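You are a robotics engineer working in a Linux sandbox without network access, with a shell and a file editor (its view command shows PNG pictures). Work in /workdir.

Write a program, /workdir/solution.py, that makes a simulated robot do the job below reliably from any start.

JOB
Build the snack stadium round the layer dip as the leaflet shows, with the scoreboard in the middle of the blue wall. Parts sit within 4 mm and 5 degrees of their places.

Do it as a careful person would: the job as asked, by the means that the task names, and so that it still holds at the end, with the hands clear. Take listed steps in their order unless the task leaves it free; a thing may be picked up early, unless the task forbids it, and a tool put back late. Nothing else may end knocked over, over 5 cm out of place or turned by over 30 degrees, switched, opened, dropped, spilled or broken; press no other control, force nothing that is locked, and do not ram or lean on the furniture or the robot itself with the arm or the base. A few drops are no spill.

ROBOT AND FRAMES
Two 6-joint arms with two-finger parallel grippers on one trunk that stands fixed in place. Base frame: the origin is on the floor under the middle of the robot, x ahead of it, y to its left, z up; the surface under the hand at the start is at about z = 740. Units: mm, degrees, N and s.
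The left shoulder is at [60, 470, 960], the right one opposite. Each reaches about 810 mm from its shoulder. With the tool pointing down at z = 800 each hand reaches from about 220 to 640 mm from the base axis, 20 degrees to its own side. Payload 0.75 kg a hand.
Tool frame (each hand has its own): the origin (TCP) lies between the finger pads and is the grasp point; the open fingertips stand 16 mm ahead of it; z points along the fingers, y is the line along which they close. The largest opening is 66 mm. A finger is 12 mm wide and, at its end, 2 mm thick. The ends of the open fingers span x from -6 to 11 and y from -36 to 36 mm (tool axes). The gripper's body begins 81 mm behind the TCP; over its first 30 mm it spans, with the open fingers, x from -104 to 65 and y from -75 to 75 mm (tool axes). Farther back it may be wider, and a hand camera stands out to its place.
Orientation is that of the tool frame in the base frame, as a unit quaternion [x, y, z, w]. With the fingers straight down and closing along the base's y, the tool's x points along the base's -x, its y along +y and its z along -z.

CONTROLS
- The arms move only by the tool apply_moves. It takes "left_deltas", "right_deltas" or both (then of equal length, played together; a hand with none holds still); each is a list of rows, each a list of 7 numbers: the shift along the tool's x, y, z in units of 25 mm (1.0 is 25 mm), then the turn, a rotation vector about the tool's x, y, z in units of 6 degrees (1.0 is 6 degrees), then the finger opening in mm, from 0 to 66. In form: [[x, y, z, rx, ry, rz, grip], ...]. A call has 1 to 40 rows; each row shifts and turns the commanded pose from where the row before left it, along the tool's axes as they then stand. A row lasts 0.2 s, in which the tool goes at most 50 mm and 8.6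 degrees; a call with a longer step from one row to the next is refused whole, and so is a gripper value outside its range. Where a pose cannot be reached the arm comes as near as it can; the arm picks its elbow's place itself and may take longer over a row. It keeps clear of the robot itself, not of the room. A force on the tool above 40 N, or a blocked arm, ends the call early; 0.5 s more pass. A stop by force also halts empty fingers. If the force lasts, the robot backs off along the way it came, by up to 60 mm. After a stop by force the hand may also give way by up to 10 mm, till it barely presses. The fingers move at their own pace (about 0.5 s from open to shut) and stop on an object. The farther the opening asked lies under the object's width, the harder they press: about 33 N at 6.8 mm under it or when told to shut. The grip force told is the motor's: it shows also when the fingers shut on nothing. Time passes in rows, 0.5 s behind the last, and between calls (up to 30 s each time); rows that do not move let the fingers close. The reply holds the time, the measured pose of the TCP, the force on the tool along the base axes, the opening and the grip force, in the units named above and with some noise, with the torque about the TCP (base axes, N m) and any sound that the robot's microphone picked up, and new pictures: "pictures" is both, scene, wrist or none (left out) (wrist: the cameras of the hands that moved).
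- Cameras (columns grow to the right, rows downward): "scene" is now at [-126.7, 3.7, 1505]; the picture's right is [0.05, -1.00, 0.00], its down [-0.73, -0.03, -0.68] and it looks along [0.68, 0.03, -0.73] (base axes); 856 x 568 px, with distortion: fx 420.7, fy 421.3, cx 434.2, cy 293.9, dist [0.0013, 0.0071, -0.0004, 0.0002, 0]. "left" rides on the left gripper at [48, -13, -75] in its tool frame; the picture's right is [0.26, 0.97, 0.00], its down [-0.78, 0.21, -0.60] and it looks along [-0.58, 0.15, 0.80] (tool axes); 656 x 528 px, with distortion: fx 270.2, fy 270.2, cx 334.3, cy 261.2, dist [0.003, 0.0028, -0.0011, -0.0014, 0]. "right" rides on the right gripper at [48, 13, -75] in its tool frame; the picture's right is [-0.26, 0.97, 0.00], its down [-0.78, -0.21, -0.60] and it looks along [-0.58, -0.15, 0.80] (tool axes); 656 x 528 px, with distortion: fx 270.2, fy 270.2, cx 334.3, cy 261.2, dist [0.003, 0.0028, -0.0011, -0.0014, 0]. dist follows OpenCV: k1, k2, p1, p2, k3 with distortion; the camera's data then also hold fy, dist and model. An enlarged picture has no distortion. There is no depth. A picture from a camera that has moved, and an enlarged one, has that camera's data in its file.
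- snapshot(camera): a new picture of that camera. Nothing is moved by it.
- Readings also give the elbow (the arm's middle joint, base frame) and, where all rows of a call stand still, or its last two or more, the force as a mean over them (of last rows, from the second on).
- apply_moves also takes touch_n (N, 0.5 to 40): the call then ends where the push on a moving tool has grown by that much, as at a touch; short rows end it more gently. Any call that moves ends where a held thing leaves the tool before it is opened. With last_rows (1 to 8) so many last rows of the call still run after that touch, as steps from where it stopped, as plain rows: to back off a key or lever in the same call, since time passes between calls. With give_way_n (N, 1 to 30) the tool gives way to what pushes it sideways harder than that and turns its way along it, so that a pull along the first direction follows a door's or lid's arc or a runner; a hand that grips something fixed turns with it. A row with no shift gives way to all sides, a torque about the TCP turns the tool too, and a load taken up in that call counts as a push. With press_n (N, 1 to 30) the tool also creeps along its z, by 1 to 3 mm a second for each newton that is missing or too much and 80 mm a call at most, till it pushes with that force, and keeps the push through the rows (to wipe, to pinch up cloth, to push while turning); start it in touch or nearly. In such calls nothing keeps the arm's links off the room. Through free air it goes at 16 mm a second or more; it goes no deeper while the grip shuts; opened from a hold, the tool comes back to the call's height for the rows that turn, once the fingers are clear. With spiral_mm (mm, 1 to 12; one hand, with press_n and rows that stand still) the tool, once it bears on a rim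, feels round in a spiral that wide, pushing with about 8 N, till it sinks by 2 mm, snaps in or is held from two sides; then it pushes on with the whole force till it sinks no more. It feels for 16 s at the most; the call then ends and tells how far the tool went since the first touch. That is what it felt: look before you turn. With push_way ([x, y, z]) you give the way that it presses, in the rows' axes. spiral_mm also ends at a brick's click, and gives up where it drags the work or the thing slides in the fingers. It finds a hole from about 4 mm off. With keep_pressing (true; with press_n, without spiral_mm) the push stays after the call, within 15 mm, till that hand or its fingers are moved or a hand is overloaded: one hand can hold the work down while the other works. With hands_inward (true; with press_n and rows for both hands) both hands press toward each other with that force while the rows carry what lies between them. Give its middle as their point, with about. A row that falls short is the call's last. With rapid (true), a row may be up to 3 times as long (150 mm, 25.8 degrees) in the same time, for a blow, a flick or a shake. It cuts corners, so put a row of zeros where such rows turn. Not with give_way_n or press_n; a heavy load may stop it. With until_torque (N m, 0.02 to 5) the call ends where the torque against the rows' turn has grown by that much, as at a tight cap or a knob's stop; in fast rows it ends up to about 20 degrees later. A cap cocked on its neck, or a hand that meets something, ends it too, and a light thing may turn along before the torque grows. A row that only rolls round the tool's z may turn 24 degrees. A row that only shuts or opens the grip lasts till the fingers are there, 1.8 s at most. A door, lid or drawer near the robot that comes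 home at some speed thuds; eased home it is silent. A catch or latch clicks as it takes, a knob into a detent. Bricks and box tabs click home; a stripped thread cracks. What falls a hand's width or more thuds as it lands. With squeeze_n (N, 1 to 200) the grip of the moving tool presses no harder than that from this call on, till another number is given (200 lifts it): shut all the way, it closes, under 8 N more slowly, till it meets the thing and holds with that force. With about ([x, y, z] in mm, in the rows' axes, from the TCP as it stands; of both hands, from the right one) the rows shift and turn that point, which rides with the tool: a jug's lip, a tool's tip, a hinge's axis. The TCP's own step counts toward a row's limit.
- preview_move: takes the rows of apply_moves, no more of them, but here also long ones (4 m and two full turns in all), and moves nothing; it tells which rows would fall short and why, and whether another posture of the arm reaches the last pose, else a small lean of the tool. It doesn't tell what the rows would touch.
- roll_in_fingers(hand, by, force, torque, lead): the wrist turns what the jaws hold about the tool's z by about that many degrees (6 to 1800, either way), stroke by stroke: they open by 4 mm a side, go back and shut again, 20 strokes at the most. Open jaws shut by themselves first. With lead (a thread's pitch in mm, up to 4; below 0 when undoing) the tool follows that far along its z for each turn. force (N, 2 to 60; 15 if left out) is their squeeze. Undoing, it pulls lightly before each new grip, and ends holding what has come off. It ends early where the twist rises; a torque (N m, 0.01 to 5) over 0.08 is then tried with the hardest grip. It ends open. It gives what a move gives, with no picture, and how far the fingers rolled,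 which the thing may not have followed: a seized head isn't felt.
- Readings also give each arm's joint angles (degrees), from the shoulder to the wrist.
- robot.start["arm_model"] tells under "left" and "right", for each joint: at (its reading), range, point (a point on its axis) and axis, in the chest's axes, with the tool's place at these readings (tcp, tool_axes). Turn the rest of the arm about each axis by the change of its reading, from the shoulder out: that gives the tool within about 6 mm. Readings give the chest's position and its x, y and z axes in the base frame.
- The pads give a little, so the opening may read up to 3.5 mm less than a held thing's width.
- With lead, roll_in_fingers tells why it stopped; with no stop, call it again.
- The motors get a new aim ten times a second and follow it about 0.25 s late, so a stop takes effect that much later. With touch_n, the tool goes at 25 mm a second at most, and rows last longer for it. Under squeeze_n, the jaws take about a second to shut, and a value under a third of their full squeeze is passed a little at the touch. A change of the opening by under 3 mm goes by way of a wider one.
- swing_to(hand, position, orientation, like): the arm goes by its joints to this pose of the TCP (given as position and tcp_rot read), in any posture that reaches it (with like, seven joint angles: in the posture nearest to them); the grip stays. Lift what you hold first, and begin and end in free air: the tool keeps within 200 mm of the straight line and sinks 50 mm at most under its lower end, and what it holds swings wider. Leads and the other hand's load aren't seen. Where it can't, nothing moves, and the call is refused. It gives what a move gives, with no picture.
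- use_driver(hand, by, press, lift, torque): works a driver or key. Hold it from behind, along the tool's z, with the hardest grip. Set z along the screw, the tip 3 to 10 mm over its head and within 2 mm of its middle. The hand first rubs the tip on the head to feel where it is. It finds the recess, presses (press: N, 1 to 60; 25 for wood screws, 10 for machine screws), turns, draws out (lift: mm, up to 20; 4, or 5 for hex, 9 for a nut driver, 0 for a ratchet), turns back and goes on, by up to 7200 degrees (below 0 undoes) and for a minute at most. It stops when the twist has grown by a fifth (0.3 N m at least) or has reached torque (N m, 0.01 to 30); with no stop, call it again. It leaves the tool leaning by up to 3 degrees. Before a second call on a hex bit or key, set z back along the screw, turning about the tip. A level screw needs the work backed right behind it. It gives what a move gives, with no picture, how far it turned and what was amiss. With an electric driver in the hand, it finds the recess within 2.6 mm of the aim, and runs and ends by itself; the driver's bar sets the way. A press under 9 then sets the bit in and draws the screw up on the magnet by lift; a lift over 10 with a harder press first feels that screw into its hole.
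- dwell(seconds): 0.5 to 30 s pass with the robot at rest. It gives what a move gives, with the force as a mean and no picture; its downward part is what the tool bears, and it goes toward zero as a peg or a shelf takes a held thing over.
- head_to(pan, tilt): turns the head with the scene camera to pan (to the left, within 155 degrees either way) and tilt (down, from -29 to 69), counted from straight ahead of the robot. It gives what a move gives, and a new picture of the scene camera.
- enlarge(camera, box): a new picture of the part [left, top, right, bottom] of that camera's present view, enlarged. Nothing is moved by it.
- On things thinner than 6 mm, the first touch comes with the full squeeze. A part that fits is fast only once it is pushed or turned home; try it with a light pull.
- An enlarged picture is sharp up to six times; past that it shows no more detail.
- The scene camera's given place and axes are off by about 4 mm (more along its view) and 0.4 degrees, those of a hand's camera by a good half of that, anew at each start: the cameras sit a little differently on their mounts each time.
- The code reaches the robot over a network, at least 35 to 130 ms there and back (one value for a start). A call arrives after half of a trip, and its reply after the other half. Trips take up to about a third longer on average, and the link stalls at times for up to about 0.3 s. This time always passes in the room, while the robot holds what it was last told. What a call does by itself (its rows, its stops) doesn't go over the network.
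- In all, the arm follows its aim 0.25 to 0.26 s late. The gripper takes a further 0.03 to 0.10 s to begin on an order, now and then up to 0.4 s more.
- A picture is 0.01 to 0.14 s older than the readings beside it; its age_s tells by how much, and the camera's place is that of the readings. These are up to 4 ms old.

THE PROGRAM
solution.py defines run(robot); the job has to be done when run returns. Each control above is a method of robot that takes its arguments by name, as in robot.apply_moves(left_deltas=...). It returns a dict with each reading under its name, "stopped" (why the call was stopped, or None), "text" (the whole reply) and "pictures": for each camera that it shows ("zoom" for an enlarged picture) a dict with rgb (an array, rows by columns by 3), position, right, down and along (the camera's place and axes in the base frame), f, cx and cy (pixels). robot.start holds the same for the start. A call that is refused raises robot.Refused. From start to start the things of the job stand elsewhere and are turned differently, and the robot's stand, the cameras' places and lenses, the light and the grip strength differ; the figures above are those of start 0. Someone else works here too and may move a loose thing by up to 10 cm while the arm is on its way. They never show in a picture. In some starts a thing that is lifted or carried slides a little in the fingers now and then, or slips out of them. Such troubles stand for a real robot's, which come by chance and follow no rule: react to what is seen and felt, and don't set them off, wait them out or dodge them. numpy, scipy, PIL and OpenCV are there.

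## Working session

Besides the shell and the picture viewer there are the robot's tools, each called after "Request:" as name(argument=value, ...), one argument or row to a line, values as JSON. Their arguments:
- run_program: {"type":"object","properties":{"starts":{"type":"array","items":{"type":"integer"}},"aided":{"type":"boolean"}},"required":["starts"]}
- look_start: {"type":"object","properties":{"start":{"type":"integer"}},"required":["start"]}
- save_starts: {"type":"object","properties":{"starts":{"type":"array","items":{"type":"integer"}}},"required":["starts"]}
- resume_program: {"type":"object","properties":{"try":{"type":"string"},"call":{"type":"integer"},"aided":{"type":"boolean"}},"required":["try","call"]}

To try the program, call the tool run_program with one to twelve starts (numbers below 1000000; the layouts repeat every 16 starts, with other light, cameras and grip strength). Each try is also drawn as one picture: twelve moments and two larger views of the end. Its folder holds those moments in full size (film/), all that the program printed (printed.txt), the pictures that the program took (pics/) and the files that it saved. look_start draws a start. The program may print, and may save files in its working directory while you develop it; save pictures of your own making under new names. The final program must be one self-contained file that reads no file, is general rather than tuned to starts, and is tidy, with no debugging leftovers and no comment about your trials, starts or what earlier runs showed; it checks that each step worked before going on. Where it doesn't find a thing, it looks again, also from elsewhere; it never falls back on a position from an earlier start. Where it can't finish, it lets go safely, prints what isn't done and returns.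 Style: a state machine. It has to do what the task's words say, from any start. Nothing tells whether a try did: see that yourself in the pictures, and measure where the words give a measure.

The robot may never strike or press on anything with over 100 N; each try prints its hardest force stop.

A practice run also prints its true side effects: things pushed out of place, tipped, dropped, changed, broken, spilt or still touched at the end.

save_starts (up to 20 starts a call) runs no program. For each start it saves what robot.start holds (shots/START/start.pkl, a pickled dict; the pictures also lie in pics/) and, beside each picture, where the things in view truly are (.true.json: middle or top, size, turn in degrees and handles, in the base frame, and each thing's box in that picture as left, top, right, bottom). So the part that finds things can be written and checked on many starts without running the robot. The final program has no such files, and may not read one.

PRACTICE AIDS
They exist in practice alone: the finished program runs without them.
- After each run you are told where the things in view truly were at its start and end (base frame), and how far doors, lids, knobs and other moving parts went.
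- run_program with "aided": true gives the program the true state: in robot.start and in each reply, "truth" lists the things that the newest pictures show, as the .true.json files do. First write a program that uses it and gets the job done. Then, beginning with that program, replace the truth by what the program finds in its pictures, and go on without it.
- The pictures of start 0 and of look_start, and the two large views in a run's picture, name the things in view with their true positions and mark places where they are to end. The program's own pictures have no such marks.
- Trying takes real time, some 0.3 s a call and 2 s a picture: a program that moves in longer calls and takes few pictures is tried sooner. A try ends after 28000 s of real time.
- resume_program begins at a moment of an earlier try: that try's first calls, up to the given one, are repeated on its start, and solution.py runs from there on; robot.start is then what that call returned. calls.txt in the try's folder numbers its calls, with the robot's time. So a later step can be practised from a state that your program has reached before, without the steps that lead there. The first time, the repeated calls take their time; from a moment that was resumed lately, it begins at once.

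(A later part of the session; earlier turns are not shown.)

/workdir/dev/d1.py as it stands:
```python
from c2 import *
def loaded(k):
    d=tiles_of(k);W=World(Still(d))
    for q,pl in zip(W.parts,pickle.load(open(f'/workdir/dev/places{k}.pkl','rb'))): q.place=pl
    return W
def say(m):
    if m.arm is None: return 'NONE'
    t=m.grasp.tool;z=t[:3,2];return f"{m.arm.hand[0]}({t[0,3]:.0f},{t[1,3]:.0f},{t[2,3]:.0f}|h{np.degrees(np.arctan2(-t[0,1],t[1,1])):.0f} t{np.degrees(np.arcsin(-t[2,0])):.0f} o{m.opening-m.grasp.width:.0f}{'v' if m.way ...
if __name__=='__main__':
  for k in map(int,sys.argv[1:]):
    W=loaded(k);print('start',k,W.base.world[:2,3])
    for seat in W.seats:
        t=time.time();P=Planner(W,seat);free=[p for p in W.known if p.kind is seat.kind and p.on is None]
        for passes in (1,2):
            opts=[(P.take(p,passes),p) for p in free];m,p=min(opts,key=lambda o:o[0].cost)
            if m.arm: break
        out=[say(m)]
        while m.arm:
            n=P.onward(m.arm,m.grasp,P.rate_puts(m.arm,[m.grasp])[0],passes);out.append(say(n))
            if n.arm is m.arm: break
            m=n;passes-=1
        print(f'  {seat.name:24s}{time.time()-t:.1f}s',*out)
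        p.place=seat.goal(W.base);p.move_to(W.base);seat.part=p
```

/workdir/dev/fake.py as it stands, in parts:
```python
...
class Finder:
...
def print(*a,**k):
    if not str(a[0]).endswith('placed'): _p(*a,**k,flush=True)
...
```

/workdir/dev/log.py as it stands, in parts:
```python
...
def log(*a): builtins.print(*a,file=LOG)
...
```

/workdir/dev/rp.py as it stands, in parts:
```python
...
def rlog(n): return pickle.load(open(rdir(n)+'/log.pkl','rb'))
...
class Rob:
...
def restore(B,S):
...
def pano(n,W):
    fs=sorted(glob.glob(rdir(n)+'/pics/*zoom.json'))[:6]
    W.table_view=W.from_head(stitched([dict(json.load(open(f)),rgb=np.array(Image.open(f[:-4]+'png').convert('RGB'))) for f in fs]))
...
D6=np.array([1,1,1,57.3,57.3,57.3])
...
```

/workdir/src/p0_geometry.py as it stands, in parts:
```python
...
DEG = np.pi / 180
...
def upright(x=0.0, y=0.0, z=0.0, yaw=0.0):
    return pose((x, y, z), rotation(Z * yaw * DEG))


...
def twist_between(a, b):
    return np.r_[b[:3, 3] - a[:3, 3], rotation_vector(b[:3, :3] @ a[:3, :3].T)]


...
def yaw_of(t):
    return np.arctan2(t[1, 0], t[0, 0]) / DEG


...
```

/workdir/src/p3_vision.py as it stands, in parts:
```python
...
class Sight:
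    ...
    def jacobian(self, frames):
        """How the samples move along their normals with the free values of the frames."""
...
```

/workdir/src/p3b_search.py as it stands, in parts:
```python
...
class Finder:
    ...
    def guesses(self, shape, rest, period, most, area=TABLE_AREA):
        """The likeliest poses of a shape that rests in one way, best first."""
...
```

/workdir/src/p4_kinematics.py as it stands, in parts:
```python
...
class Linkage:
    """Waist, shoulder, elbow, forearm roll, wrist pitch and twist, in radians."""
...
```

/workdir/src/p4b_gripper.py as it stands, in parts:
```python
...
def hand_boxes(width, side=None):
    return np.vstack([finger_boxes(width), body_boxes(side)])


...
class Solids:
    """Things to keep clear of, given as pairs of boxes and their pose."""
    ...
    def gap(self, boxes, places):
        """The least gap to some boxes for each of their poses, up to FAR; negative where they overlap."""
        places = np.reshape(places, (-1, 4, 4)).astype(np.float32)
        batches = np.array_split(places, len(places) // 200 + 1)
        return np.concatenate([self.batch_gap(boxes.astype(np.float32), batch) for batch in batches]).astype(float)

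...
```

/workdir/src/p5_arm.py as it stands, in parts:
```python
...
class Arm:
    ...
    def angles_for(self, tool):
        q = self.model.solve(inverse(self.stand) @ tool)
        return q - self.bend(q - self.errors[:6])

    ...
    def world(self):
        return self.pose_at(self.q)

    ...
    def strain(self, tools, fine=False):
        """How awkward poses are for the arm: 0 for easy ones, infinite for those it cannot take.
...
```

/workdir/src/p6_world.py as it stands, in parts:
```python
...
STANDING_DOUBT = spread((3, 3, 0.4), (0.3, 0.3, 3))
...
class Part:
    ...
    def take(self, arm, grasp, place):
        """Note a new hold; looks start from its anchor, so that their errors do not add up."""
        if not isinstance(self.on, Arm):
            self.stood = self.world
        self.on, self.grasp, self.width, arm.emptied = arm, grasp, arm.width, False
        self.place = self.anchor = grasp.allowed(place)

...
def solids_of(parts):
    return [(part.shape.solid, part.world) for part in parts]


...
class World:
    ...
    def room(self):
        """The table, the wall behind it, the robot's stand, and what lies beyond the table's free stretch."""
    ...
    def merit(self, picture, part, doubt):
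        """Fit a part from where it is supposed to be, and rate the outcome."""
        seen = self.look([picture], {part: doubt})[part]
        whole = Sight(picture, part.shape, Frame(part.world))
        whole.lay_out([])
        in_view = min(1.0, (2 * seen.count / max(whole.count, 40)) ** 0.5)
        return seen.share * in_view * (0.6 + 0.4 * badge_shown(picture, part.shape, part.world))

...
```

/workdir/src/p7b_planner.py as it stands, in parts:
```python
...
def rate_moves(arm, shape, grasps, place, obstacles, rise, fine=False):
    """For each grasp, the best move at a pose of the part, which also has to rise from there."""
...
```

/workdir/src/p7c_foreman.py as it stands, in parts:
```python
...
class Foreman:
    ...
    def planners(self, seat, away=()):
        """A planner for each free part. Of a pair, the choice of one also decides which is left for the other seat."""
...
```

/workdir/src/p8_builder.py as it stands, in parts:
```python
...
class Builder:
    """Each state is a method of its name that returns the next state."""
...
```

```bash
cd /workdir/dev; export OMP_NUM_THREADS=1; cat > t.py <<'E'
from rp import *
R=[]
for d in sorted(glob.glob('/workdir/runs/02[12]_*')):
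    try: L=rlog(os.path.basename(d))
    except Exception: continue
    K={h:Linkage(L['start'],h) for h in('left','right')}
    for s in L['sends']:
        c,st,h,aims,q0,q1,load,t,F,_=s
        if st not in('CARRY','APPROACH','ALIGN','MEET','CALIBRATE','TAKE_OVER','GRASP','LIFT'): continue
        k=K[h];cr=lambda q:(q[...,2]+k.kink)/DEG-90
        J=k.jacobian(q1);tau=J[:3].T@np.array(F)/1000
        P=np.vstack([q0,aims]);c_=cr(P);i=np.argmin(c_[1:]);v=np.abs(np.diff(P[:,2]))/DEG
        R.append((cr(q1),load,np.linalg.norm(F),tau[1],tau[2],c_.min(),(v/np.sin(np.maximum(c_[1:],5)*DEG))[1:].max(initial=0),v[1:][c_[2:]<30].max(initial=0),int(d[-2:]),h=='left',c))
R=np.array(R);print(k.upper,k.fore,k.hand,len(R))
for lo,hi in((0,12),(12,17),(17,20),(20,23),(23,26),(26,30),(30,35),(35,45),(45,60),(60,180)):
    o=f'{lo}-{hi}'
    for a,b in((0,.05),(.05,.2),(.2,1)):
        m=(R[:,0]>=lo)&(R[:,0]<hi)&(R[:,1]>=a)&(R[:,1]<b);m2=(R[:,5]>=lo)&(R[:,5]<hi)&(R[:,1]>=a)&(R[:,1]<b)
        o+=f' | n{m.sum()} F90 {np.percentile(R[m,2],90) if m.any() else 0:.0f} max {R[m,2].max(initial=0):.0f} pass{m2.sum()} v{R[m2,7].max(initial=0):.1f}'
    print(o)
for s in np.unique(R[:,8]):
  o=str(int(s))
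  for l in(1,0):
    m=(R[:,8]==s)&(R[:,9]==l)&(R[:,1]<.05)
    if m.sum()>20: o+=f' | sh {np.percentile(R[m,3],[3,97]).round(1)} el {np.percentile(R[m,4],[3,97]).round(1)}'
  print(o)
E
python3 t.py
```

```text
305.81198472263975 299.99001650054953 199.7216563119785 7835
0-12 | n31 F90 24 max 25 pass31 v4.8 | n0 F90 0 max 0 pass0 v0.0 | n0 F90 0 max 0 pass0 v0.0
12-17 | n90 F90 29 max 32 pass91 v2.4 | n8 F90 33 max 33 pass9 v1.5 | n0 F90 0 max 0 pass0 v0.0
17-20 | n58 F90 29 max 35 pass146 v12.8 | n28 F90 28 max 32 pass56 v10.7 | n1 F90 29 max 29 pass5 v6.6
20-23 | n150 F90 27 max 34 pass210 v8.7 | n46 F90 28 max 35 pass71 v6.8 | n2 F90 27 max 29 pass1 v8.3
23-26 | n130 F90 29 max 35 pass109 v8.5 | n89 F90 29 max 34 pass84 v5.1 | n1 F90 28 max 28 pass2 v4.2
26-30 | n190 F90 26 max 35 pass235 v5.9 | n62 F90 26 max 33 pass67 v5.6 | n1 F90 25 max 25 pass0 v0.0
30-35 | n273 F90 23 max 32 pass303 v0.0 | n74 F90 27 max 33 pass84 v0.0 | n2 F90 16 max 18 pass3 v0.0
35-45 | n945 F90 22 max 30 pass1007 v0.0 | n244 F90 23 max 31 pass243 v0.0 | n16 F90 25 max 28 pass18 v0.0
45-60 | n1169 F90 19 max 27 pass1245 v0.0 | n174 F90 22 max 26 pass186 v0.0 | n34 F90 24 max 27 pass36 v0.0
60-180 | n3311 F90 13 max 21 pass2970 v0.0 | n638 F90 16 max 23 pass563 v0.0 | n68 F90 15 max 20 pass60 v0.0
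16
17 | sh [-2.9  3.6] el [-4.4  5.2] | sh [-3.1  2.8] el [-5.7  4.6]
18 | sh [-3.2  3.8] el [-4.9  4.9] | sh [-3.   3.1] el [-3.5  4.5]
19 | sh [-2.9  3.9] el [-4.2  4.6] | sh [-2.5  2.7] el [-3.   3.9]
20 | sh [-3.3  4.1] el [-4.1  5.1] | sh [-2.8  4.3] el [-3.9  3.7]
21 | sh [-2.5  3.4] el [-4.4  4.7] | sh [-2.8  3.6] el [-3.4  4. ]
22
23 | sh [-3.   4.3] el [-4.7  4.8] | sh [-2.5  3. ] el [-4.   4.5]
24 | sh [-3.   3.7] el [-4.8  4.9] | sh [-2.9  3.8] el [-3.9  4.3]
25 | sh [-2.6  4. ] el [-4.8  4.3] | sh [-2.9  3.7] el [-4.2  4.5]
26 | sh [-2.7  3.6] el [-3.8  4.6] | sh [-3.8  4. ] el [-3.6  4. ]
27 | sh [-2.9  4.1] el [-4.4  4.9] | sh [-2.7  3.2] el [-3.6  3.4]
28 | sh [-6.4  3.3] el [-4.9  4.5] | sh [-2.7  3.4] el [-3.8  4.3]
29 | sh [-3.1  4.2] el [-4.3  4.2] | sh [-2.5  3.9] el [-3.   3.6]
31 | sh [-3.1  3.9] el [-4.1  4.5]
32 | sh [-3.2  5.3] el [-4.2  3.9] | sh [-2.8  1.5] el [-3.3  4.8]
34 | sh [-2.9  4.2] el [-5.1  4.8] | sh [-3.2  2.6] el [-3.3  4.7]
38 | sh [-2.9  3.5] el [-3.9  5. ] | sh [-2.5  3.4] el [-4.5  4.1]
42 | sh [-2.8  3.2] el [-4.1  4.1] | sh [-3.2  3.9] el [-3.4  4.1]
43 | sh [-2.9  4.6] el [-4.3  4.4] | sh [-2.7  2.7] el [-3.   4.1]
```

```bash
cd /workdir; grep -E "ERRAND corner|route|>>>|lost|SWEEP" runs/022_start29/log.txt | cut -c1-150 | awk '/right goal post: placed/{f=1} f' | head -34; cat > dev/t.py <<'E'
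from rp import *
import re,collections
S=collections.defaultdict(list)
for d in sorted(glob.glob('/workdir/runs/02[12]_*')):
    st=None;hand=False
    for l in open(d+'/log.txt'):
        m=re.match(r'  ([A-Z_]+) call',l)
        if m:
            st=m[1]
            if st=='CHOOSE': hand=False
            if st=='MEET': hand=True
        m=re.match(r'    L(\d+) x(\d) \S+ (.{1,9}?) ((?:[\d.]+x\d+/?)+) ',l)
        if m and st in('APPROACH','GRASP') and not hand:
            a=np.array([x.split('x') for x in m[4].split('/')],float)
            S[m[3]].append((round((a[:,0]@a[:,1])/max(a[:,1].sum(),1),2),d[-2:]+'L'+m[1]))
for k,v in S.items():
    v.sort();print(k,len(v),np.percentile([x[0] for x in v],[10,50]).round(2),' '.join(f'{a}:{b}' for a,b in v[:5] ))
E
cd dev; python3 t.py
```

```text
>>> right goal post: placed
ERRAND corner post[279.  74.]->far left corner post cpu2 l(0,0,74|h180 t30 o16z)2.9
   route l(0,0,74|h180 t30 o16z)2.3 [591.   89.8 749. ]
>>> far left corner post: placed
ERRAND corner post[282.   4.]->far right corner post cpu2 r(0,0,46|h-0 t20 o16z)0.1
   route r(0,0,46|h-0 t20 o16v)0.0 [ 589.1 -236.3  749. ]
>>> far right corner post: placed
ERRAND corner post[705. 240.]->aside cpu3 l(0,0,46|h-0 t40 o16v)0.5
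   route l(0,0,46|h-0 t40 o16v)0.1 [ 280. -150.  740.]
ERRAND corner post[ 281. -151.]->near right corner post cpu2 r(0,0,46|h90 t20 o16z)0.1
   route r(0,0,46|h90 t20 o16v)0.0 [ 349.8 -235.   749. ]
>>> near right corner post: placed
>>> CHOOSE: no corner post can be brought to its place
   lost []
>>> CHOOSE: no corner post can be brought to its place
   lost []
ERRAND corner post[602. 498.]->near left corner post cpu1 l(0,0,46|h-0 t20 o16z)0.1
   route l(0,0,46|h-0 t20 o16v)0.0 [350.9  90.8 749. ]
>>> near left corner post: placed
   route r(40,0,58|h180 t40 o16z)14.6 [357.7  96.4 899. ]
   route r(40,0,58|h180 t40 o16v)3.0 [591.6 -72.8 761. ]
>>> blue wall: placed
   route l(0,0,58|h180 t20 o16v)0.2 [350.8 -72.5 761. ]
>>> red wall: placed
   route l(0,0,58|h180 t10 o16v)0.0 [472.1  90.6 761. ]
>>> left white wall: placed
   route r(40,0,58|h180 t30 o16z)12.7 [350.   0. 899.]
   route r(40,0,58|h180 t30 o16v)1.3 [ 470.2 -236.2  761. ]
>>> right white wall: placed
   route r(14,0,47|h180 t45 o16z)1.7 [590.1 -73.2 811.5]
>>> scoreboard: placed
   route l(0,0,55|h-0 t50 o16z)1.1 [592.1  90.3 808. ]
>>> left pennant: placed
   route r(0,0,46|h-0 t80 o16z)15.5 [425.2  62.5 927.9]
corner po 226 [0.88 0.94] 0.79:20L108 0.83:18L6 0.83:21L139 0.83:23L99 0.84:32L12
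base 28 [0.99 0.99] 0.98:25L3 0.99:17L3 0.99:17L4 0.99:18L4 0.99:19L3
scoreboar 62 [0.82 0.92] 0.79:20L226 0.81:23L200 0.81:23L201 0.81:34L205 0.82:17L6
dip dish 49 [0.43 0.88] 0.28:25L8 0.31:25L7 0.36:18L19 0.42:32L26 0.42:32L28
blue tray 34 [0.85 0.9 ] 0.8:18L31 0.8:25L18 0.83:38L18 0.84:17L27 0.86:23L18
red tray 32 [0.94 0.95] 0.87:29L52 0.93:23L27 0.93:29L53 0.94:21L32 0.94:26L42
white tra 32 [0.82 0.88] 0.8:28L59 0.8:28L60 0.81:26L52 0.82:42L60 0.82:42L61
black tra 34 [0.86 0.92] 0.16:34L62 0.85:20L56 0.86:27L62 0.86:28L78 0.86:28L79
goal post 67 [0.82 0.87] 0.79:43L109 0.8:43L110 0.81:20L65 0.81:25L65 0.81:25L66
blue wall 28 [0.77 0.86] 0.7:24L182 0.73:20L142 0.74:28L173 0.78:20L141 0.81:24L181
red wall 30 [0.81 0.86] 0.79:23L146 0.8:20L156 0.8:25L184 0.81:19L140 0.81:43L216
white wal 56 [0.76 0.83] 0.71:25L197 0.72:25L196 0.74:26L232 0.74:28L215 0.75:24L210
pennant 44 [0.81 0.86] 0.79:18L260 0.8:28L259 0.81:18L261 0.81:24L263 0.81:25L250
holder 8 [0.87 0.92] 0.86:29L19 0.88:28L12 0.92:28L11 0.92:31L25 0.93:20L207
```

```bash
cd /workdir/dev; export OMP_NUM_THREADS=1; cat > t.py <<'E'
from rp import *
L=rlog('022_start29');ks=[k for k in L['states'] if 790<k<830];print(ks)
for k in ks:
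    B=Builder(Rob(L['start']));restore(B,L['states'][k]);W=B.world;F=B.foreman
    print(k,[(p.name[:6],p.world[:3,3].round().tolist(),p.shifts,round(p.rise)) for p in W.known if p.on is None and p.kind.name in('corner post','holder','scoreboard')],[round(a.load,2) for a in W.arms])
    pl=F.planners(W.next_seat)
    print([(q.least_cost,q.take(0).cost) for q in pl])
E
python3 t.py; grep -B12 -A12 "no corner post" ../runs/022_start29/log.txt | cut -c1-200 | sed -n 8,30p
```

```text
[799, 809, 815]
799 [('holder', [431.0, 179.0, 740.0], 1, 35), ('corner', [602.0, 498.0, 740.0], 0, 35), ('scoreb', [294.0, -250.0, 740.0], 1, 35)] [0.0, 0.0]
[(np.float64(0.10204081632693482), inf)]
809 [('holder', [432.0, 178.0, 740.0], 1, 35), ('corner', [602.0, 498.0, 740.0], 0, 35), ('scoreb', [293.0, -251.0, 740.0], 1, 35)] [0.0, 0.0]
[(np.float64(0.1020408163265306), inf)]
815 [('holder', [432.0, 178.0, 740.0], 1, 35), ('corner', [602.0, 498.0, 740.0], 0, 35), ('scoreb', [294.0, -251.0, 740.0], 1, 35)] [0.0, 0.0]
[(np.float64(0.10204081632693482), np.float64(0.10204081633423603))]
  RELEASE call 794 t1076 real 2010
      r n9 miss [-0.1 -0.5 -0.2 -0.2  0.2 -0.1] F [0.1, 0.5, -7.8] 
    L154 x1 0.1s corner po 0.91x260/0.91x260 [ 0.5 -0.5  0.2 -0.4  0.  -0.7] | base 0.89x76/0.99x105 [-0.  0.  0.  0.  0. -0.] | r[ 0.   0.6 -0.7]w42.1c[ 0.  0. -0.] ERR[ 0.5  0.5  0.2 -0.  -0.4 -0.7]
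>>> near right corner post: placed
  CHOOSE call 799 t1082 real 2016
>>> CHOOSE: no corner post can be brought to its place
  RECOVER call 799 t1082 real 2019
      r n9 miss [-0.4  0.3 -0.5  0.  -0.1  0.1] F [2.4, 2.3, -6.5] 
      r n19 miss [-0.5  1.1  1.2 -0.1 -0.2  0.3] F [5.0, -2.8, 0.3] 
  SEARCH call 803 t1093 real 2026
   lost []
  CHOOSE call 809 t1093 real 2033
>>> CHOOSE: no corner post can be brought to its place
  RECOVER call 809 t1093 real 2036
  SEARCH call 809 t1093 real 2036
   lost []
  CHOOSE call 815 t1093 real 2052
ERRAND corner post[602. 498.]->near left corner post cpu1 l(0,0,46|h-0 t20 o16z)0.1
  APPROACH call 815 t1093 real 2053
      l n16 miss [ 0.2  1.4 -0.1  0.3  0.2  0.2] F [2.1, -1.1, 5.0] 
    L155 x1 0.1s corner po 0.92x260/0.95x260 [ 0.3  0.2 -0.1 -0.1  0.   0.1] | l[ 1.2 -0.6  0.2]w41.9c[ 0. -0.  0.] 
  GRASP call 820 t1110 real 2062
      l n4 miss [ 0.3  2.3  1.  -0.1  0.1  0.2] F [3.2, -0.8, 3.9] 
```

```bash
cd /workdir/dev; export OMP_NUM_THREADS=1; cat > t.py <<'E'
from rp import *
L=rlog('022_start29')
for k in (809,815):
    B=Builder(Rob(L['start']));restore(B,L['states'][k]);W=B.world;F=B.foreman
    q=F.planners(W.next_seat)[0];p=q.part;a=W.arms[0]
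    mv=rate_moves(a,p.shape,p.kind.grasps,p.world,q.obstacles,p.rise)
    print(k,sum(m.arm is not None for m in mv),twist_between(upright(*p.world[:3,3],yaw_of(p.world)),p.world)*D6)
    print([(o.name,o.world[:3,3].round().tolist()) for o in W.known if np.linalg.norm(o.world[:2,3]-p.world[:2,3])<260])
    print(W.room()[0][0][-4:].reshape(4,-1))
E
python3 t.py; cat ../src/p4b_gripper.py | tail -62
```

```text
809 0 [ 0.    0.    0.    0.18 -0.2  -0.  ]
[('corner post', [602.0, 498.0, 740.0]), ('white wall', [478.0, 293.0, 745.0]), ('blue wall', [489.0, 327.0, 745.0]), ('red wall', [499.0, 362.0, 746.0])]
[[  -50.     360.       0.     170.     580.    1010.  ]
 [-2000.     677.42     0.    2000.    1277.42  1000.  ]
 [  -50.    -580.       0.     170.    -360.    1010.  ]
 [-2000.   -1422.58     0.    2000.    -822.58  1000.  ]]
815 120 [ 0.    0.    0.    0.22 -0.28 -0.  ]
[('corner post', [602.0, 498.0, 740.0]), ('white wall', [478.0, 293.0, 745.0]), ('blue wall', [489.0, 327.0, 745.0]), ('red wall', [499.0, 362.0, 746.0])]
[[  -50.     360.       0.     170.     580.    1010.  ]
 [-2000.     677.42     0.    2000.    1277.42  1000.  ]
 [  -50.    -580.       0.     170.    -360.    1010.  ]
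 [-2000.   -1422.58     0.    2000.    -822.58  1000.  ]]
    return np.array([[(-37, -77, -103), (29, 77, -74)], [(-38, -28, -175), (24, 28, -103)],
                     [(-38, -42, -232), (34, 42, -175)], [(-113, -25, -143), (-38, 25, -95)],
                     [(29, camera[0], -94), (63, camera[1], -71)]], float)


def hand_boxes(width, side=None):
    return np.vstack([finger_boxes(width), body_boxes(side)])


def lowest(boxes, places):
    """The height of the lowest corner of some boxes, for each of their poses."""
    up = places[..., 2, :3]
    return places[..., 2, 3] + (up @ boxes.mean(1).T - np.abs(up) @ np.ptp(boxes, axis=1).T / 2).min(-1)


class Solids:
    """Things to keep clear of, given as pairs of boxes and their pose."""

    def __init__(self, items):
        items = list(items)
        self.half = np.vstack([np.ptp(boxes, axis=1) / 2 for boxes, _ in items]).astype(np.float32)
        self.axes = np.vstack([np.tile(place[:3, :3], (len(boxes), 1, 1)) for boxes, place in items]).astype(np.float32)
        middle = np.vstack([carry(place, boxes.mean(1)) for boxes, place in items])
        self.middle = np.einsum("ki,kij->kj", middle, self.axes).astype(np.float32)

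    def gap(self, boxes, places):
        """The least gap to some boxes for each of their poses, up to FAR; negative where they overlap."""
        places = np.reshape(places, (-1, 4, 4)).astype(np.float32)
        batches = np.array_split(places, len(places) // 200 + 1)
        return np.concatenate([self.batch_gap(boxes.astype(np.float32), batch) for batch in batches]).astype(float)

    def offsets(self, points, chosen):
        """From the middles of the chosen solids to points, in each solid's axes; and the squared distances from the solids."""
        into = self.axes[chosen].transpose(1, 0, 2).reshape(3, -1)
        offsets = (points.reshape(-1, 3) @ into).reshape(*points.shape[:-1], len(chosen), 3) - self.middle[chosen]
        outside = np.maximum(np.abs(offsets) - self.half[chosen], 0)
        return offsets, outside ** 2 @ np.ones(3, np.float32)

    def batch_gap(self, boxes, places):
        """Separating axes, for the pairs of boxes that cheaper tests leave over."""
        half, result = np.ptp(boxes, axis=1) / 2, np.full(len(places), FAR, np.float32)
        middles = boxes.mean(1) @ places[:, :3, :3].transpose(0, 2, 1) + places[:, None, :3, 3]
        radii = np.linalg.norm(half, axis=1) + FAR
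        reach = (np.linalg.norm(boxes.mean(1) - boxes.mean((0, 1)), axis=1) + radii).max()
        near = np.flatnonzero((self.offsets(middles.mean(1), np.arange(len(self.half)))[1] < reach ** 2).any(0))
        offsets, distances = self.offsets(middles, near)
        which, mine, theirs = np.nonzero(distances < radii[:, None] ** 2)
        turn = (self.axes[near].transpose(0, 2, 1) @ places[:, None, :3, :3])[which, theirs]
        t, a, b, size = offsets[which, mine, theirs], self.half[near][theirs], half[mine], np.abs(turn)
        faces = np.maximum(np.abs(t) - a - np.einsum("nij,nj->ni", size, b),
                           np.abs(np.einsum("ni,nij->nj", t, turn)) - b - np.einsum("ni,nij->nj", a, size))
        faces = np.maximum(np.maximum(faces[:, 0], faces[:, 1]), faces[:, 2])
        which, t, a, b, turn, size, faces = (values[faces < FAR] for values in (which, t, a, b, turn, size, faces))
        one, two = [1, 2, 0], [2, 0, 1]
        edges = (np.abs(t[:, two, None] * turn[:, one] - t[:, one, None] * turn[:, two])
                 - a[:, one, None] * size[:, two] - a[:, two, None] * size[:, one]
                 - b[:, None, one] * size[:, :, two] - b[:, None, two] * size[:, :, one])
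        edges = np.where(size < 0.999, edges / np.sqrt(np.maximum(1 - size ** 2, 1e-6)), -np.inf)
        np.minimum.at(result, which, np.maximum(faces, edges.reshape(-1, 9).max(1)))
        return result
```

```bash
cd /workdir/dev; export OMP_NUM_THREADS=1; cat > t.py <<'E'
from rp import *
L=rlog('022_start29')
for k in (809,815):
    B=Builder(Rob(L['start']));restore(B,L['states'][k]);W=B.world;F=B.foreman
    q=F.planners(W.next_seat)[0];p=q.part;a=W.arms[0]
    tools=p.world@np.array([g.tool for g in p.kind.grasps]);e=a.strain(tools);print(np.isfinite(e).sum())
    t=tools[np.isfinite(e)];hb=hand_boxes(26,1)
    for o in W.known:
        g=Solids(solids_of([o])).gap(hb,t).max()
        if g<20: print(o.name,g,o.world.round(3),o.on)
    print(Solids(W.room()).gap(hb,t).max(), np.linalg.det(p.world[:3,:3]))
E
python3 t.py
```

```text
156
leaflet -20.415985107421875 [[ -1.     0.01   0.01 363.69]
 [ -0.01  -1.    -0.   701.94]
 [  0.01  -0.     1.   739.97]
 [  0.     0.     0.     1.  ]] None
corner post 5.197325663175434e-05 [[  0.57  -0.82  -0.   602.  ]
 [  0.82   0.57  -0.   498.43]
 [  0.01  -0.     1.   739.93]
 [  0.     0.     0.     1.  ]] None
25.0 0.9999999999999997
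156
corner post 2.1565076167462394e-05 [[  0.57  -0.82  -0.01 602.07]
 [  0.82   0.57  -0.   498.49]
 [  0.01  -0.     1.   739.87]
 [  0.     0.     0.     1.  ]] None
25.0 0.9999999999999999
```

```bash
cd /workdir/dev; export OMP_NUM_THREADS=1; cat > t.py <<'E'
from rp import *
for d in sorted(glob.glob('/workdir/runs/02[12]_*')):
    try: L=rlog(os.path.basename(d))
    except Exception: continue
    ks=sorted(L['states']);f=lambda k:(lambda p:None if p is None else (p[:2,3].round().astype(int).tolist(),round(yaw_of(p))))(L['states'][k]['parts'][1][0])
    if ks: print(d[-2:],f(ks[0]),f(ks[-1]))
E
python3 t.py; cat ../src/p3b_search.py; grep -A12 "def leaflet_shape" ../src/p2_parts.py; grep -A14 "def badge_shown" ../src/p*.py | cut -d- -f2-
```

```text
16 ([680, -303], -92) ([680, -303], -92)
17 ([680, -120], -92) ([679, -120], -92)
18 ([686, -317], -90) ([678, -317], -88)
19 ([672, -155], -86) ([672, -155], -86)
21 ([682, -251], -88) ([681, -251], -88)
22 ([675, -174], -86) ([675, -174], -85)
23 ([637, -242], -89) ([638, -242], -88)
24 ([677, -295], -88) ([676, -295], -88)
25 ([688, -310], -91) ([680, -311], -89)
26 ([686, -321], -92) ([685, -321], -92)
27 ([667, -303], -89) ([665, -302], -88)
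28 ([689, -311], -92) ([687, -311], -92)
20 ([677, -410], -92) ([677, -410], -92)
29 ([364, 702], -179) ([687, -316], -89)
31 ([725, -263], -90) ([725, -263], -90)
32 ([677, -302], -91) ([677, -301], -91)
34 ([675, -329], -89) ([675, -329], -89)
38 ([673, -181], -86) ([673, -181], -86)
42 ([676, -322], -90) ([676, -322], -90)
43 ([672, -310], -91) ([665, -311], -90)
# ---------------------------------------------------------------------------
# Search: find a shape anywhere on the table
# ---------------------------------------------------------------------------

TABLE = 740.0
TABLE_AREA = np.array([[230.0, -700.0], [850.0, 740.0]])


def badge_shown(picture, shape, place):
    """How clearly a picture shows the shape's badge, from 0 to 1."""
    if not shape.badge:
        return 1.0
    point, colour = shape.badge
    patch = picture.sample(picture.pixels(carry(place, point)) + np.mgrid[-4:5, -4:5].T)
    return min(1.0, 4 * (likeness(patch, np.array(COLOURS[colour])) > 0.6).mean())


class Finder:
    """Maps of a picture's edges, by their direction and the colour on their inner side."""

    CELL, WAYS, ZONE, STRIDE = 3, 16, 210.0, 5.0

    def __init__(self, picture):
        self.picture = picture
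        image = cv2.GaussianBlur(picture.image, (0, 0), 0.7)
        dx, dy = (cv2.Sobel(image, cv2.CV_32F, *order, scale=0.25) for order in ((1, 0), (0, 1)))
        xx, yy, xy = (cv2.transform(a, np.ones((1, 3))) for a in (dx * dx, dy * dy, dx * dy))
        contrast = np.sqrt(xx + yy) / (image.max(2) + 40)
        rows, columns = np.nonzero((contrast > 0.05) & (contrast > 0.6 * cv2.dilate(contrast, np.ones((3, 3)))))
        angle = 0.5 * np.arctan2(2 * xy, xx - yy)[rows, columns]
        self.angle = np.r_[angle, angle + np.pi]
        self.strength = np.tile(1 / (1 + (0.05 / contrast[rows, columns]) ** 2), 2)
        self.pixels = np.tile(np.column_stack([columns, rows]), (2, 1))
        step = np.rint(2.2 * np.column_stack([np.cos(self.angle), np.sin(self.angle)])).astype(int)
        self.inner, self.outer = (picture.image[tuple(np.clip(self.pixels + s * step, 0, picture.size - 1).T[::-1])]
                                  for s in (-1, 1))
        self.size = picture.size // self.CELL + 1
        self.maps = np.zeros((len(PALETTE), self.WAYS, *self.size[::-1]), np.uint8)

    def prepare(self, paint):
        if self.maps[paint].any():
            return
        merit = self.strength * likeness(self.inner, PALETTE[paint]) * (1 - 0.4 * likeness(self.outer, PALETTE[paint]))
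        order = np.argsort(merit)[-np.count_nonzero(merit > 0.05) - 1:]
        columns, rows = (self.pixels[order] // self.CELL).T
        for lead in (0.25, 0.75):
            layer = np.zeros_like(self.maps[paint])
            way = np.floor(self.angle[order] * self.WAYS / (2 * np.pi) + lead).astype(int) % self.WAYS
            layer[way, rows, columns] = 255 * merit[order]
            self.maps[paint] = np.maximum(self.maps[paint], layer)
        for layer in self.maps[paint]:
            layer[:] = np.maximum(layer, 0.85 * cv2.dilate(layer, np.ones((3, 3))))

    def guesses(self, shape, rest, period, most, area=TABLE_AREA):
        """The likeliest poses of a shape that rests in one way, best first."""
        for paint in set(shape.paint):
            self.prepare(paint)
        size = np.ptp(carry(rest, shape.corners)[:, :2], axis=0).max()
        yaws = np.linspace(0, period, int(period / np.clip(700 / size, 2.5, 15)), endpoint=False)
        steps = np.arange(-self.ZONE / 2, self.ZONE / 2, self.STRIDE)
        shifts = np.array([(x, y, 0) for x in steps for y in steps], np.float32)
        into, found = inverse(self.picture.camera.world), []
        for x, y in itertools.product(*(np.arange(low + self.ZONE / 2, high + self.ZONE / 2, self.ZONE) for low, high in area.T)):
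            for yaw in yaws:
                place = upright(x, y, TABLE, yaw) @ rest
                sight = Sight(self.picture, shape, Frame(place), most=50)
                sight.lay_out([])
                if sight.count < 15:
                    continue
                points = carry(into, sight.points).astype(np.float32).T[..., None] \
                    + (into[:3, :3] @ shifts.T).astype(np.float32)[:, None]
                columns, rows = (np.clip((points[k] / points[2] * float(self.picture.focal[k]) + float(self.picture.centre[k]))
                                         / self.CELL, 0, self.size[k] - 1).astype(np.int32) for k in (0, 1))
                ways = np.rint(np.arctan2(*sight.normal.T[::-1]) * self.WAYS / (2 * np.pi)).astype(int) % self.WAYS
                layers = (shape.paint[sight.index] * self.WAYS + ways) * self.size[1]
                scores = self.maps.ravel()[(layers[:, None] + rows) * self.size[0] + columns].mean(0) / 255
                if scores.max() < 0.015:
                    break
                grid = scores.reshape(len(steps), -1)
                for k in np.flatnonzero((grid == cv2.dilate(grid, np.ones((7, 7)))) & (grid > 0.15)):
                    found.append((scores[k], shifted(place, shifts[k]), yaw))
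        kept = []
        for score, place, yaw in sorted(found, key=lambda entry: -entry[0]):
            if len(kept) == most:
                break
            known = any(np.linalg.norm(place[:2, 3] - other[:2, 3]) < 14 and abs(wrapped(yaw - turn, period)) < 25
                        for _, other, turn in kept)
            if not known and badge_shown(self.picture, shape, place) > 0:
                kept.append((score, place, yaw))
        return [place for _, place, _ in kept]


def leaflet_shape():
    shape = Shape("white", step=8.0)
    top, normal = np.array([0, 162, 255]), unit(np.array([0, -255, 162]))
    shape.add_outline([(-212, 0, 2), (212, 0, 2), top + (212, 0, 2), top + (-212, 0, 2)], normal)
    for x in (-203, -101.5, 0, 101.5, 203):
        shape.add_rod((x, 0, 2) + 0.04 * top, (x, 0, 2) + 0.88 * top, 0.0, "cream")
    shape.boxes = np.array([box(212, 1, (0, 1))])
    shape.solid = np.array([box(214, 110 - 13.5 * k, (0, 43 * k + 43), (0, 110 + 13.5 * k)) for k in range(6)])
    return shape


../src/p3b_search.py:def badge_shown(picture, shape, place):
    """How clearly a picture shows the shape's badge, from 0 to 1."""
    if not shape.badge:
        return 1.0
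    point, colour = shape.badge
    patch = picture.sample(picture.pixels(carry(place, point)) + np.mgrid[-4:5, -4:5].T)
    return min(1.0, 4 * (likeness(patch, np.array(COLOURS[colour])) > 0.6).mean())


class Finder:
    """Maps of a picture's edges, by their direction and the colour on their inner side."""

    CELL, WAYS, ZONE, STRIDE = 3, 16, 210.0, 5.0

    def __init__(self, picture):
```

View /workdir/runs/022_start29/film.png

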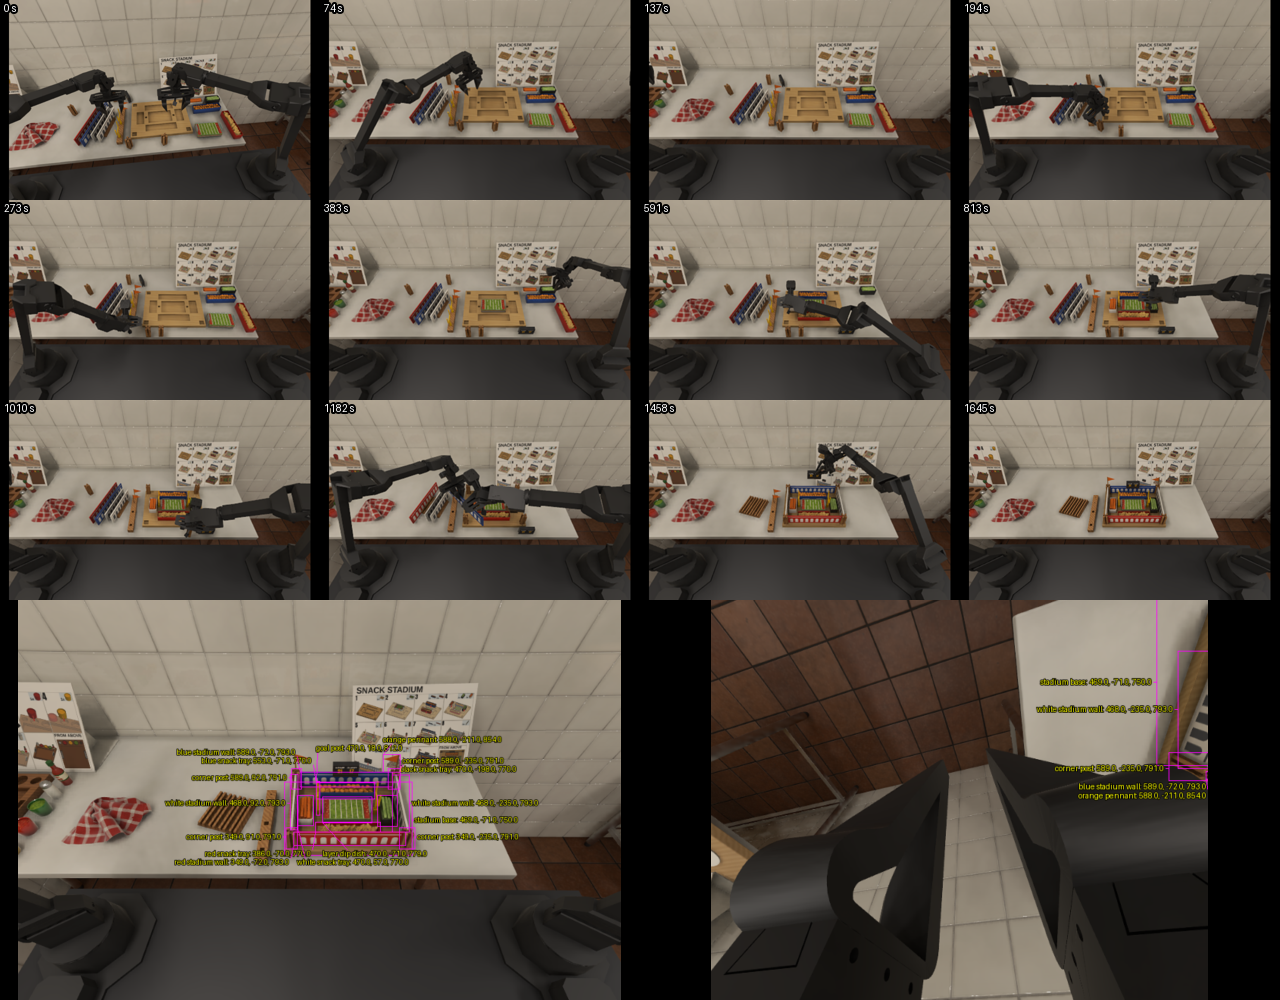

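```bash
cd /workdir/dev; export OMP_NUM_THREADS=1; cat > t.py <<'E'
from rp import *
for d in sorted(glob.glob('/workdir/runs/02[12]_*')):
    n=os.path.basename(d)
    try: L=rlog(n)
    except Exception: continue
    ks=sorted(L['states'])
    if not ks: continue
    B=Builder(Rob(L['start']));restore(B,L['states'][ks[0]]);W=B.world
    for a in W.arms: a.q=a.angles_for(a.parked)
    pano(n,W);F=Finder(W.table_view);p=W.parts[1];t=time.time()
    for q in W.parts[1:]: q.place=None
    o=[]
    for g in F.guesses(p.shape,upright(yaw=-120),60,6):
        p.place=g;m=W.merit(F.picture,p,STANDING_DOUBT);o.append(f'{p.place[0,3]:.0f},{p.place[1,3]:.0f},{yaw_of(p.place):.0f}:{m:.2f}')
    print(n[-2:],' '.join(o[:4]),f'{time.time()-t:.1f}s')
E
python3 t.py
```

```text
16 680,-303,-92:0.83 690,-303,-94:0.83 710,-308,-96:0.62 812,-293,-111:0.41 1.6s
17 680,-120,-92:0.86 711,-123,-97:0.58 687,-17,-94:0.71 688,-118,-95:0.80 1.8s
18 686,-317,-90:0.80 696,-319,-91:0.78 677,-317,-88:0.80 730,-328,-93:0.60 1.9s
19 673,-155,-86:0.83 672,-155,-86:0.83 713,-157,-90:0.55 680,-257,-85:0.68 1.9s
21 682,-251,-88:0.83 683,-251,-88:0.82 682,-251,-88:0.83 666,-249,-87:0.77 1.9s
22 675,-174,-86:0.83 676,-174,-86:0.82 658,-173,-84:0.74 616,-67,-86:0.56 2.2s
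23 637,-242,-89:0.83 648,-241,-90:0.83 595,-234,-89:0.57 699,-252,-94:0.52 1.6s
24 677,-295,-88:0.85 690,-295,-90:0.81 728,-304,-93:0.58 668,-293,-87:0.80 2.3s
25 688,-310,-91:0.82 680,-311,-89:0.81 712,-315,-94:0.66 701,-312,-93:0.74 3.0s
26 686,-321,-92:0.86 715,-328,-95:0.63 733,-334,-96:0.59 673,-320,-90:0.85 2.9s
27 667,-303,-89:0.78 687,-304,-92:0.75 710,-311,-93:0.57 703,-289,-101:0.41 3.0s
28 678,-311,-90:0.82 689,-311,-92:0.83 721,-299,-104:0.44 685,-208,-92:0.62 2.2s
20 666,-409,-90:0.80 677,-410,-92:0.84 712,-421,-95:0.63 643,-402,-88:0.78 2.2s
29 679,-315,-89:0.82 692,-317,-90:0.81 675,-316,-88:0.84 680,-418,-88:0.72 3.3s
31 725,-263,-90:0.80 765,-269,-94:0.64 683,-264,-86:0.46 788,-274,-96:0.54 2.1s
32 683,-300,-93:0.81 677,-302,-91:0.82 714,-308,-96:0.58 730,-313,-96:0.60 1.9s
34 675,-329,-89:0.82 687,-330,-91:0.81 727,-340,-94:0.61 697,-331,-92:0.73 2.1s
38 673,-181,-86:0.82 679,-179,-88:0.81 655,-198,-77:0.46 692,-180,-89:0.70 2.1s
42 677,-323,-90:0.81 676,-322,-90:0.82 689,-323,-92:0.84 724,-332,-95:0.58 2.0s
43 672,-310,-91:0.80 684,-313,-92:0.73 707,-318,-94:0.56 698,-300,-100:0.41 2.1s
```

```bash
cd /workdir; grep -B6 -A14 ">>> MEET" runs/022_start34/log.txt | cut -c1-210 | grep -v "^      [lr] n"; echo; grep -B3 -A8 ">>> ALIGN" runs/022_start34/log.txt | cut -c1-260| grep -v "^      [lr] n"; echo; grep -B12 -A12 ">>> RELEASE" runs/022_start42/log.txt | cut -c1-330| grep -v "^      [lr] n"; echo; grep -B12 -A12 ">>> RELEASE" runs/022_start20/log.txt | cut -c1-330| grep -v "^      [lr] n"
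```

```text
  LIFT call 873 t1278 real 2343
    L161 x3 0.2s red wall 0.70x85/0.95x260 [11.7  5.2 32.7 -2.9  0.3  0.7] | l[-0.5 -0.8 -2.8]w0.0c[-0.  0. -0.] 
  ROUTE call 876 t1280 real 2350
   route r(-60,0,58|h180 t-40 o16z)19.8 [354.2  22.8 898.8]
  MEET call 876 t1280 real 2351
>>> MEET: the left arm stopped: stopped in row 1 (left hand): the held thing left the tool; the commanded pose is now the measured one
  RECOVER call 877 t1282 real 2352
  SEARCH call 882 t1290 real 2361
   lost []
  CHOOSE call 888 t1290 real 2375
ERRAND red wall[498. 443.]->red wall cpu1 l(20,0,58|h180 t10 o16z)1.3
  APPROACH call 888 t1290 real 2376
    L162 x1 0.2s red wall 0.85x216/0.96x260 [ 0.2  0.6  0.2  0.8 -0.2 -0. ] | l[0.3 2.6 1.5]w21.9c[ 0. -0. -0.] 
  GRASP call 893 t1303 real 2390
    L163 x1 0.1s red wall 0.72x260/0.96x260 [ 0.3  0.  -0.2 -0.1 -0.  -0. ] | l[-0.  -0.6  1. ]w21.9c[ 0. -0. -0.] 

    L215 x3 0.5s scoreboar 0.81x118/0.98x211 [0. 0. 0. 0. 0. 0.] | base 0.05x39/1.00x1 [0. 0. 0. 0. 0. 0.] | blue wall 0.67x77/0.96x245 [0. 0. 0. 0. 0. 0.] | l[0. 0. 0.]w18.0c[ 0. -0. -0.] ERR[-1.9 -2.9 28.1 -1.   0.5  0. ] h14.7 a0.72
>>> ALIGN: the base does not show where it should be
  RECOVER call 1135 t1621 real 2957
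  REGAIN call 1136 t1624 real 2961
  SEARCH call 1141 t1630 real 2986
   lost []
  ROUTE call 1147 t1630 real 2997
   route r(0,0,36|h-0 t50 o16z)11.7 [ 346.4 -110.7  898.8]

  PUSH call 933 t1276 real 2404
    L188 x1 0.1s white wal 0.91x68/0.91x103 [ 0.1 -0.3 -0.2  0.2  0.1 -0. ] | base 1.00x5/0.99x93 [ 0. -0.  0.  0.  0.  0.] | corner po 0.00x0/0.95x260 [ 0.1 -1.1 -0.2  0.8 -0.2  0.1] | corner po 0.00x0/0.00x0 [0. 0. 0. 0. 0. 0.] | l[ 0.2 -0.4  0. ]w5.0c[-0.  0. -0.] ERR[-1.2 -0.3 37.8 -0.  -0.1 -0. ] h-28.9 a5.63
    L189 x1 0.2s white wal 0.80x69/0.92x79 [-0.2  0.1  0.1 -0.  -0.1  0.1] | base 1.00x4/0.98x92 [ 0.1 -0.   0.   0.   0.  -0. ] | corner po 0.00x0/0.95x260 [-0.1  0.6  0.   0.1  0.1  0. ] | corner po 0.00x0/0.00x0 [0. 0. 0. 0. 0. 0.] | l[0.2 0.  0.1]w5.0c[-0.  0. -0.] ERR[-2.4 -0.6 16.5  0.   0.  -0.2] h-50.5 a12.67
    L190 x3 0.5s white wal 0.70x66/0.92x44 [-0.9  2.4  0.6 -2.1 -1.5  0.6] | base 0.01x0/0.98x94 [ 0.1 -0.   0.   0.   0.  -0. ] | corner po 0.00x0/0.94x260 [ 0.2  0.9  0.1 -0.6  0.2 -0.6] | corner po 0.00x0/0.00x0 [0. 0. 0. 0. 0. 0.] | l[ 0.   0.1 -0. ]w5.0c[-0.  0. -0.] ERR[-3.3 -1.9  0.1 -1.9  1.7  0.1] h-63.5 a19.18
    L191 x1 0.2s white wal 0.91x47/0.98x37 [ 0.1 -0.7  0.5 -0.1 -0.1 -0.7] | base 0.99x22/0.98x97 [ 0.2 -0.   0.   0.   0.   0. ] | corner po 0.00x0/0.94x260 [ 0.4  0.5 -0.  -0.4  0.2 -0.3] | corner po 0.00x0/0.00x0 [0. 0. 0. 0. 0. 0.] | l[ 0.   0.  -0.5]w5.2c[-0.  0. -0.] ERR[-3.7  1.3 -1.1 -0.1  0.8 -0.3] h-66.5 a19.54
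  RELEASE call 945 t1284 real 2436
    L192 x1 0.2s white wal 0.99x122/0.79x94 [-2.8 -0.1  0.4  0.   3.6 -0.2] | base 0.99x47/0.99x114 [-0.2  0.1  0.   0.   0.  -0. ] | corner po 0.00x0/0.95x260 [ 0.1 -0.  -0.  -0.  -0.3  0.4] | corner po 0.90x109/1.00x0 [ 0.9  0.5  0.1 -0.1 -0.  -0.9] | l[ 0.1  0.4 -0.7]w22.1c[-0.  0. -0.] ERR[ 0.4 -3.1  0.4 -3.6  0.   0. ] 
>>> RELEASE: the white wall does not sit in its place
  RECOVER call 950 t1289 real 2446
  SEARCH call 954 t1298 real 2454
   lost []
  CHOOSE call 960 t1298 real 2468
ERRAND white wall[463.  89.]->left white wall cpu15 l(20,0,58|h180 t10 o16z)1.3
  APPROACH call 960 t1298 real 2483
    L193 x1 0.1s white wal 0.88x196/0.86x82 [-0.9  2.9 -0.  -0.   0.7  0.1] | l[0.  0.1 0.4]w22.1c[-0.  0. -0.] 
  GRASP call 965 t1322 real 2500

    L221 x3 0.5s scoreboar 0.73x192/0.86x204 [-0.   0.1 -0.  -0.1 -0.1  0. ] | base 0.99x12/0.00x0 [-0.3 -0.1  0.   0.   0.   0. ] | blue wall 0.20x72/0.93x249 [ 0.   0.2  0.1 -0.1  0.2  0.1] | r[ 0.4  0.1 -0.5]w17.8c[-0. -0. -0.] ERR[-0.7  2.2 21.6  0.4  0.5 -0.2] h8.0 a0.74
  PECK call 1093 t1567 real 2858
    L222 x3 0.6s scoreboar 0.73x189/0.84x202 [ 0.  -0.1  0.   0.2 -0.   0.1] | base 0.91x2/0.00x0 [-0.3 -0.3  0.   0.   0.  -0. ] | blue wall 0.69x15/0.97x212 [ 0.  -0.1  0.2  0.6 -0.3 -0.2] | r[-0.  -0.2 -0.5]w17.8c[-0.  0.  0.] ERR[ 0.5  1.4  9.6 -0.8  0.2 -0.3] h-4.1 a2.62
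  PUSH call 1096 t1568 real 2865
    L223 x3 0.7s scoreboar 0.73x187/0.87x196 [-0.2 -0.   0.  -0.   0.  -0.4] | base 0.98x2/0.00x0 [0.5 0.5 0.  0.  0.  0. ] | blue wall 0.19x64/0.96x192 [-0.   0.1 -0.1 -0.8  0.1  0.1] | r[ 0.3 -0.1  0.7]w17.8c[-0. -0. -0.] ERR[ 3.   1.4  0.5  0.2  0.2 -0.1] h-13.4 a4.78
  RELEASE call 1099 t1571 real 2874
    L224 x1 0.2s scoreboar 0.90x136/0.87x260 [ 2.3  0.6  0.6  0.9 -0.1  0.2] | base 0.47x4/0.94x1 [ 0.4 -0.2  0.   0.   0.  -0.2] | blue wall 0.87x46/0.97x214 [ 0.  -0.5 -0.2  0.4 -0.2  0.1] | r[-0.8 -0.   1.5]w33.9c[0. 0. 0.] ERR[ 2.4  1.6  0.6  0.9 -0.1  0.1] 
>>> RELEASE: the scoreboard does not sit in its place
  RECOVER call 1104 t1577 real 2885
  SEARCH call 1108 t1586 real 2893
   lost []
  CHOOSE call 1114 t1586 real 2902
ERRAND scoreboard[ 563. -183.]->scoreboard cpu2 r(0,0,47|h180 t20 o16z)0.6
  APPROACH call 1114 t1586 real 2904
    L225 x1 0.1s scoreboar 0.86x204/0.86x260 [ 0.   0.2  0.1 -0.2 -0.  -0.2] | r[ 0.3 -0.2  0.8]w33.9c[-0.1 -0.  -0. ] 
  GRASP call 1119 t1596 real 2916
```

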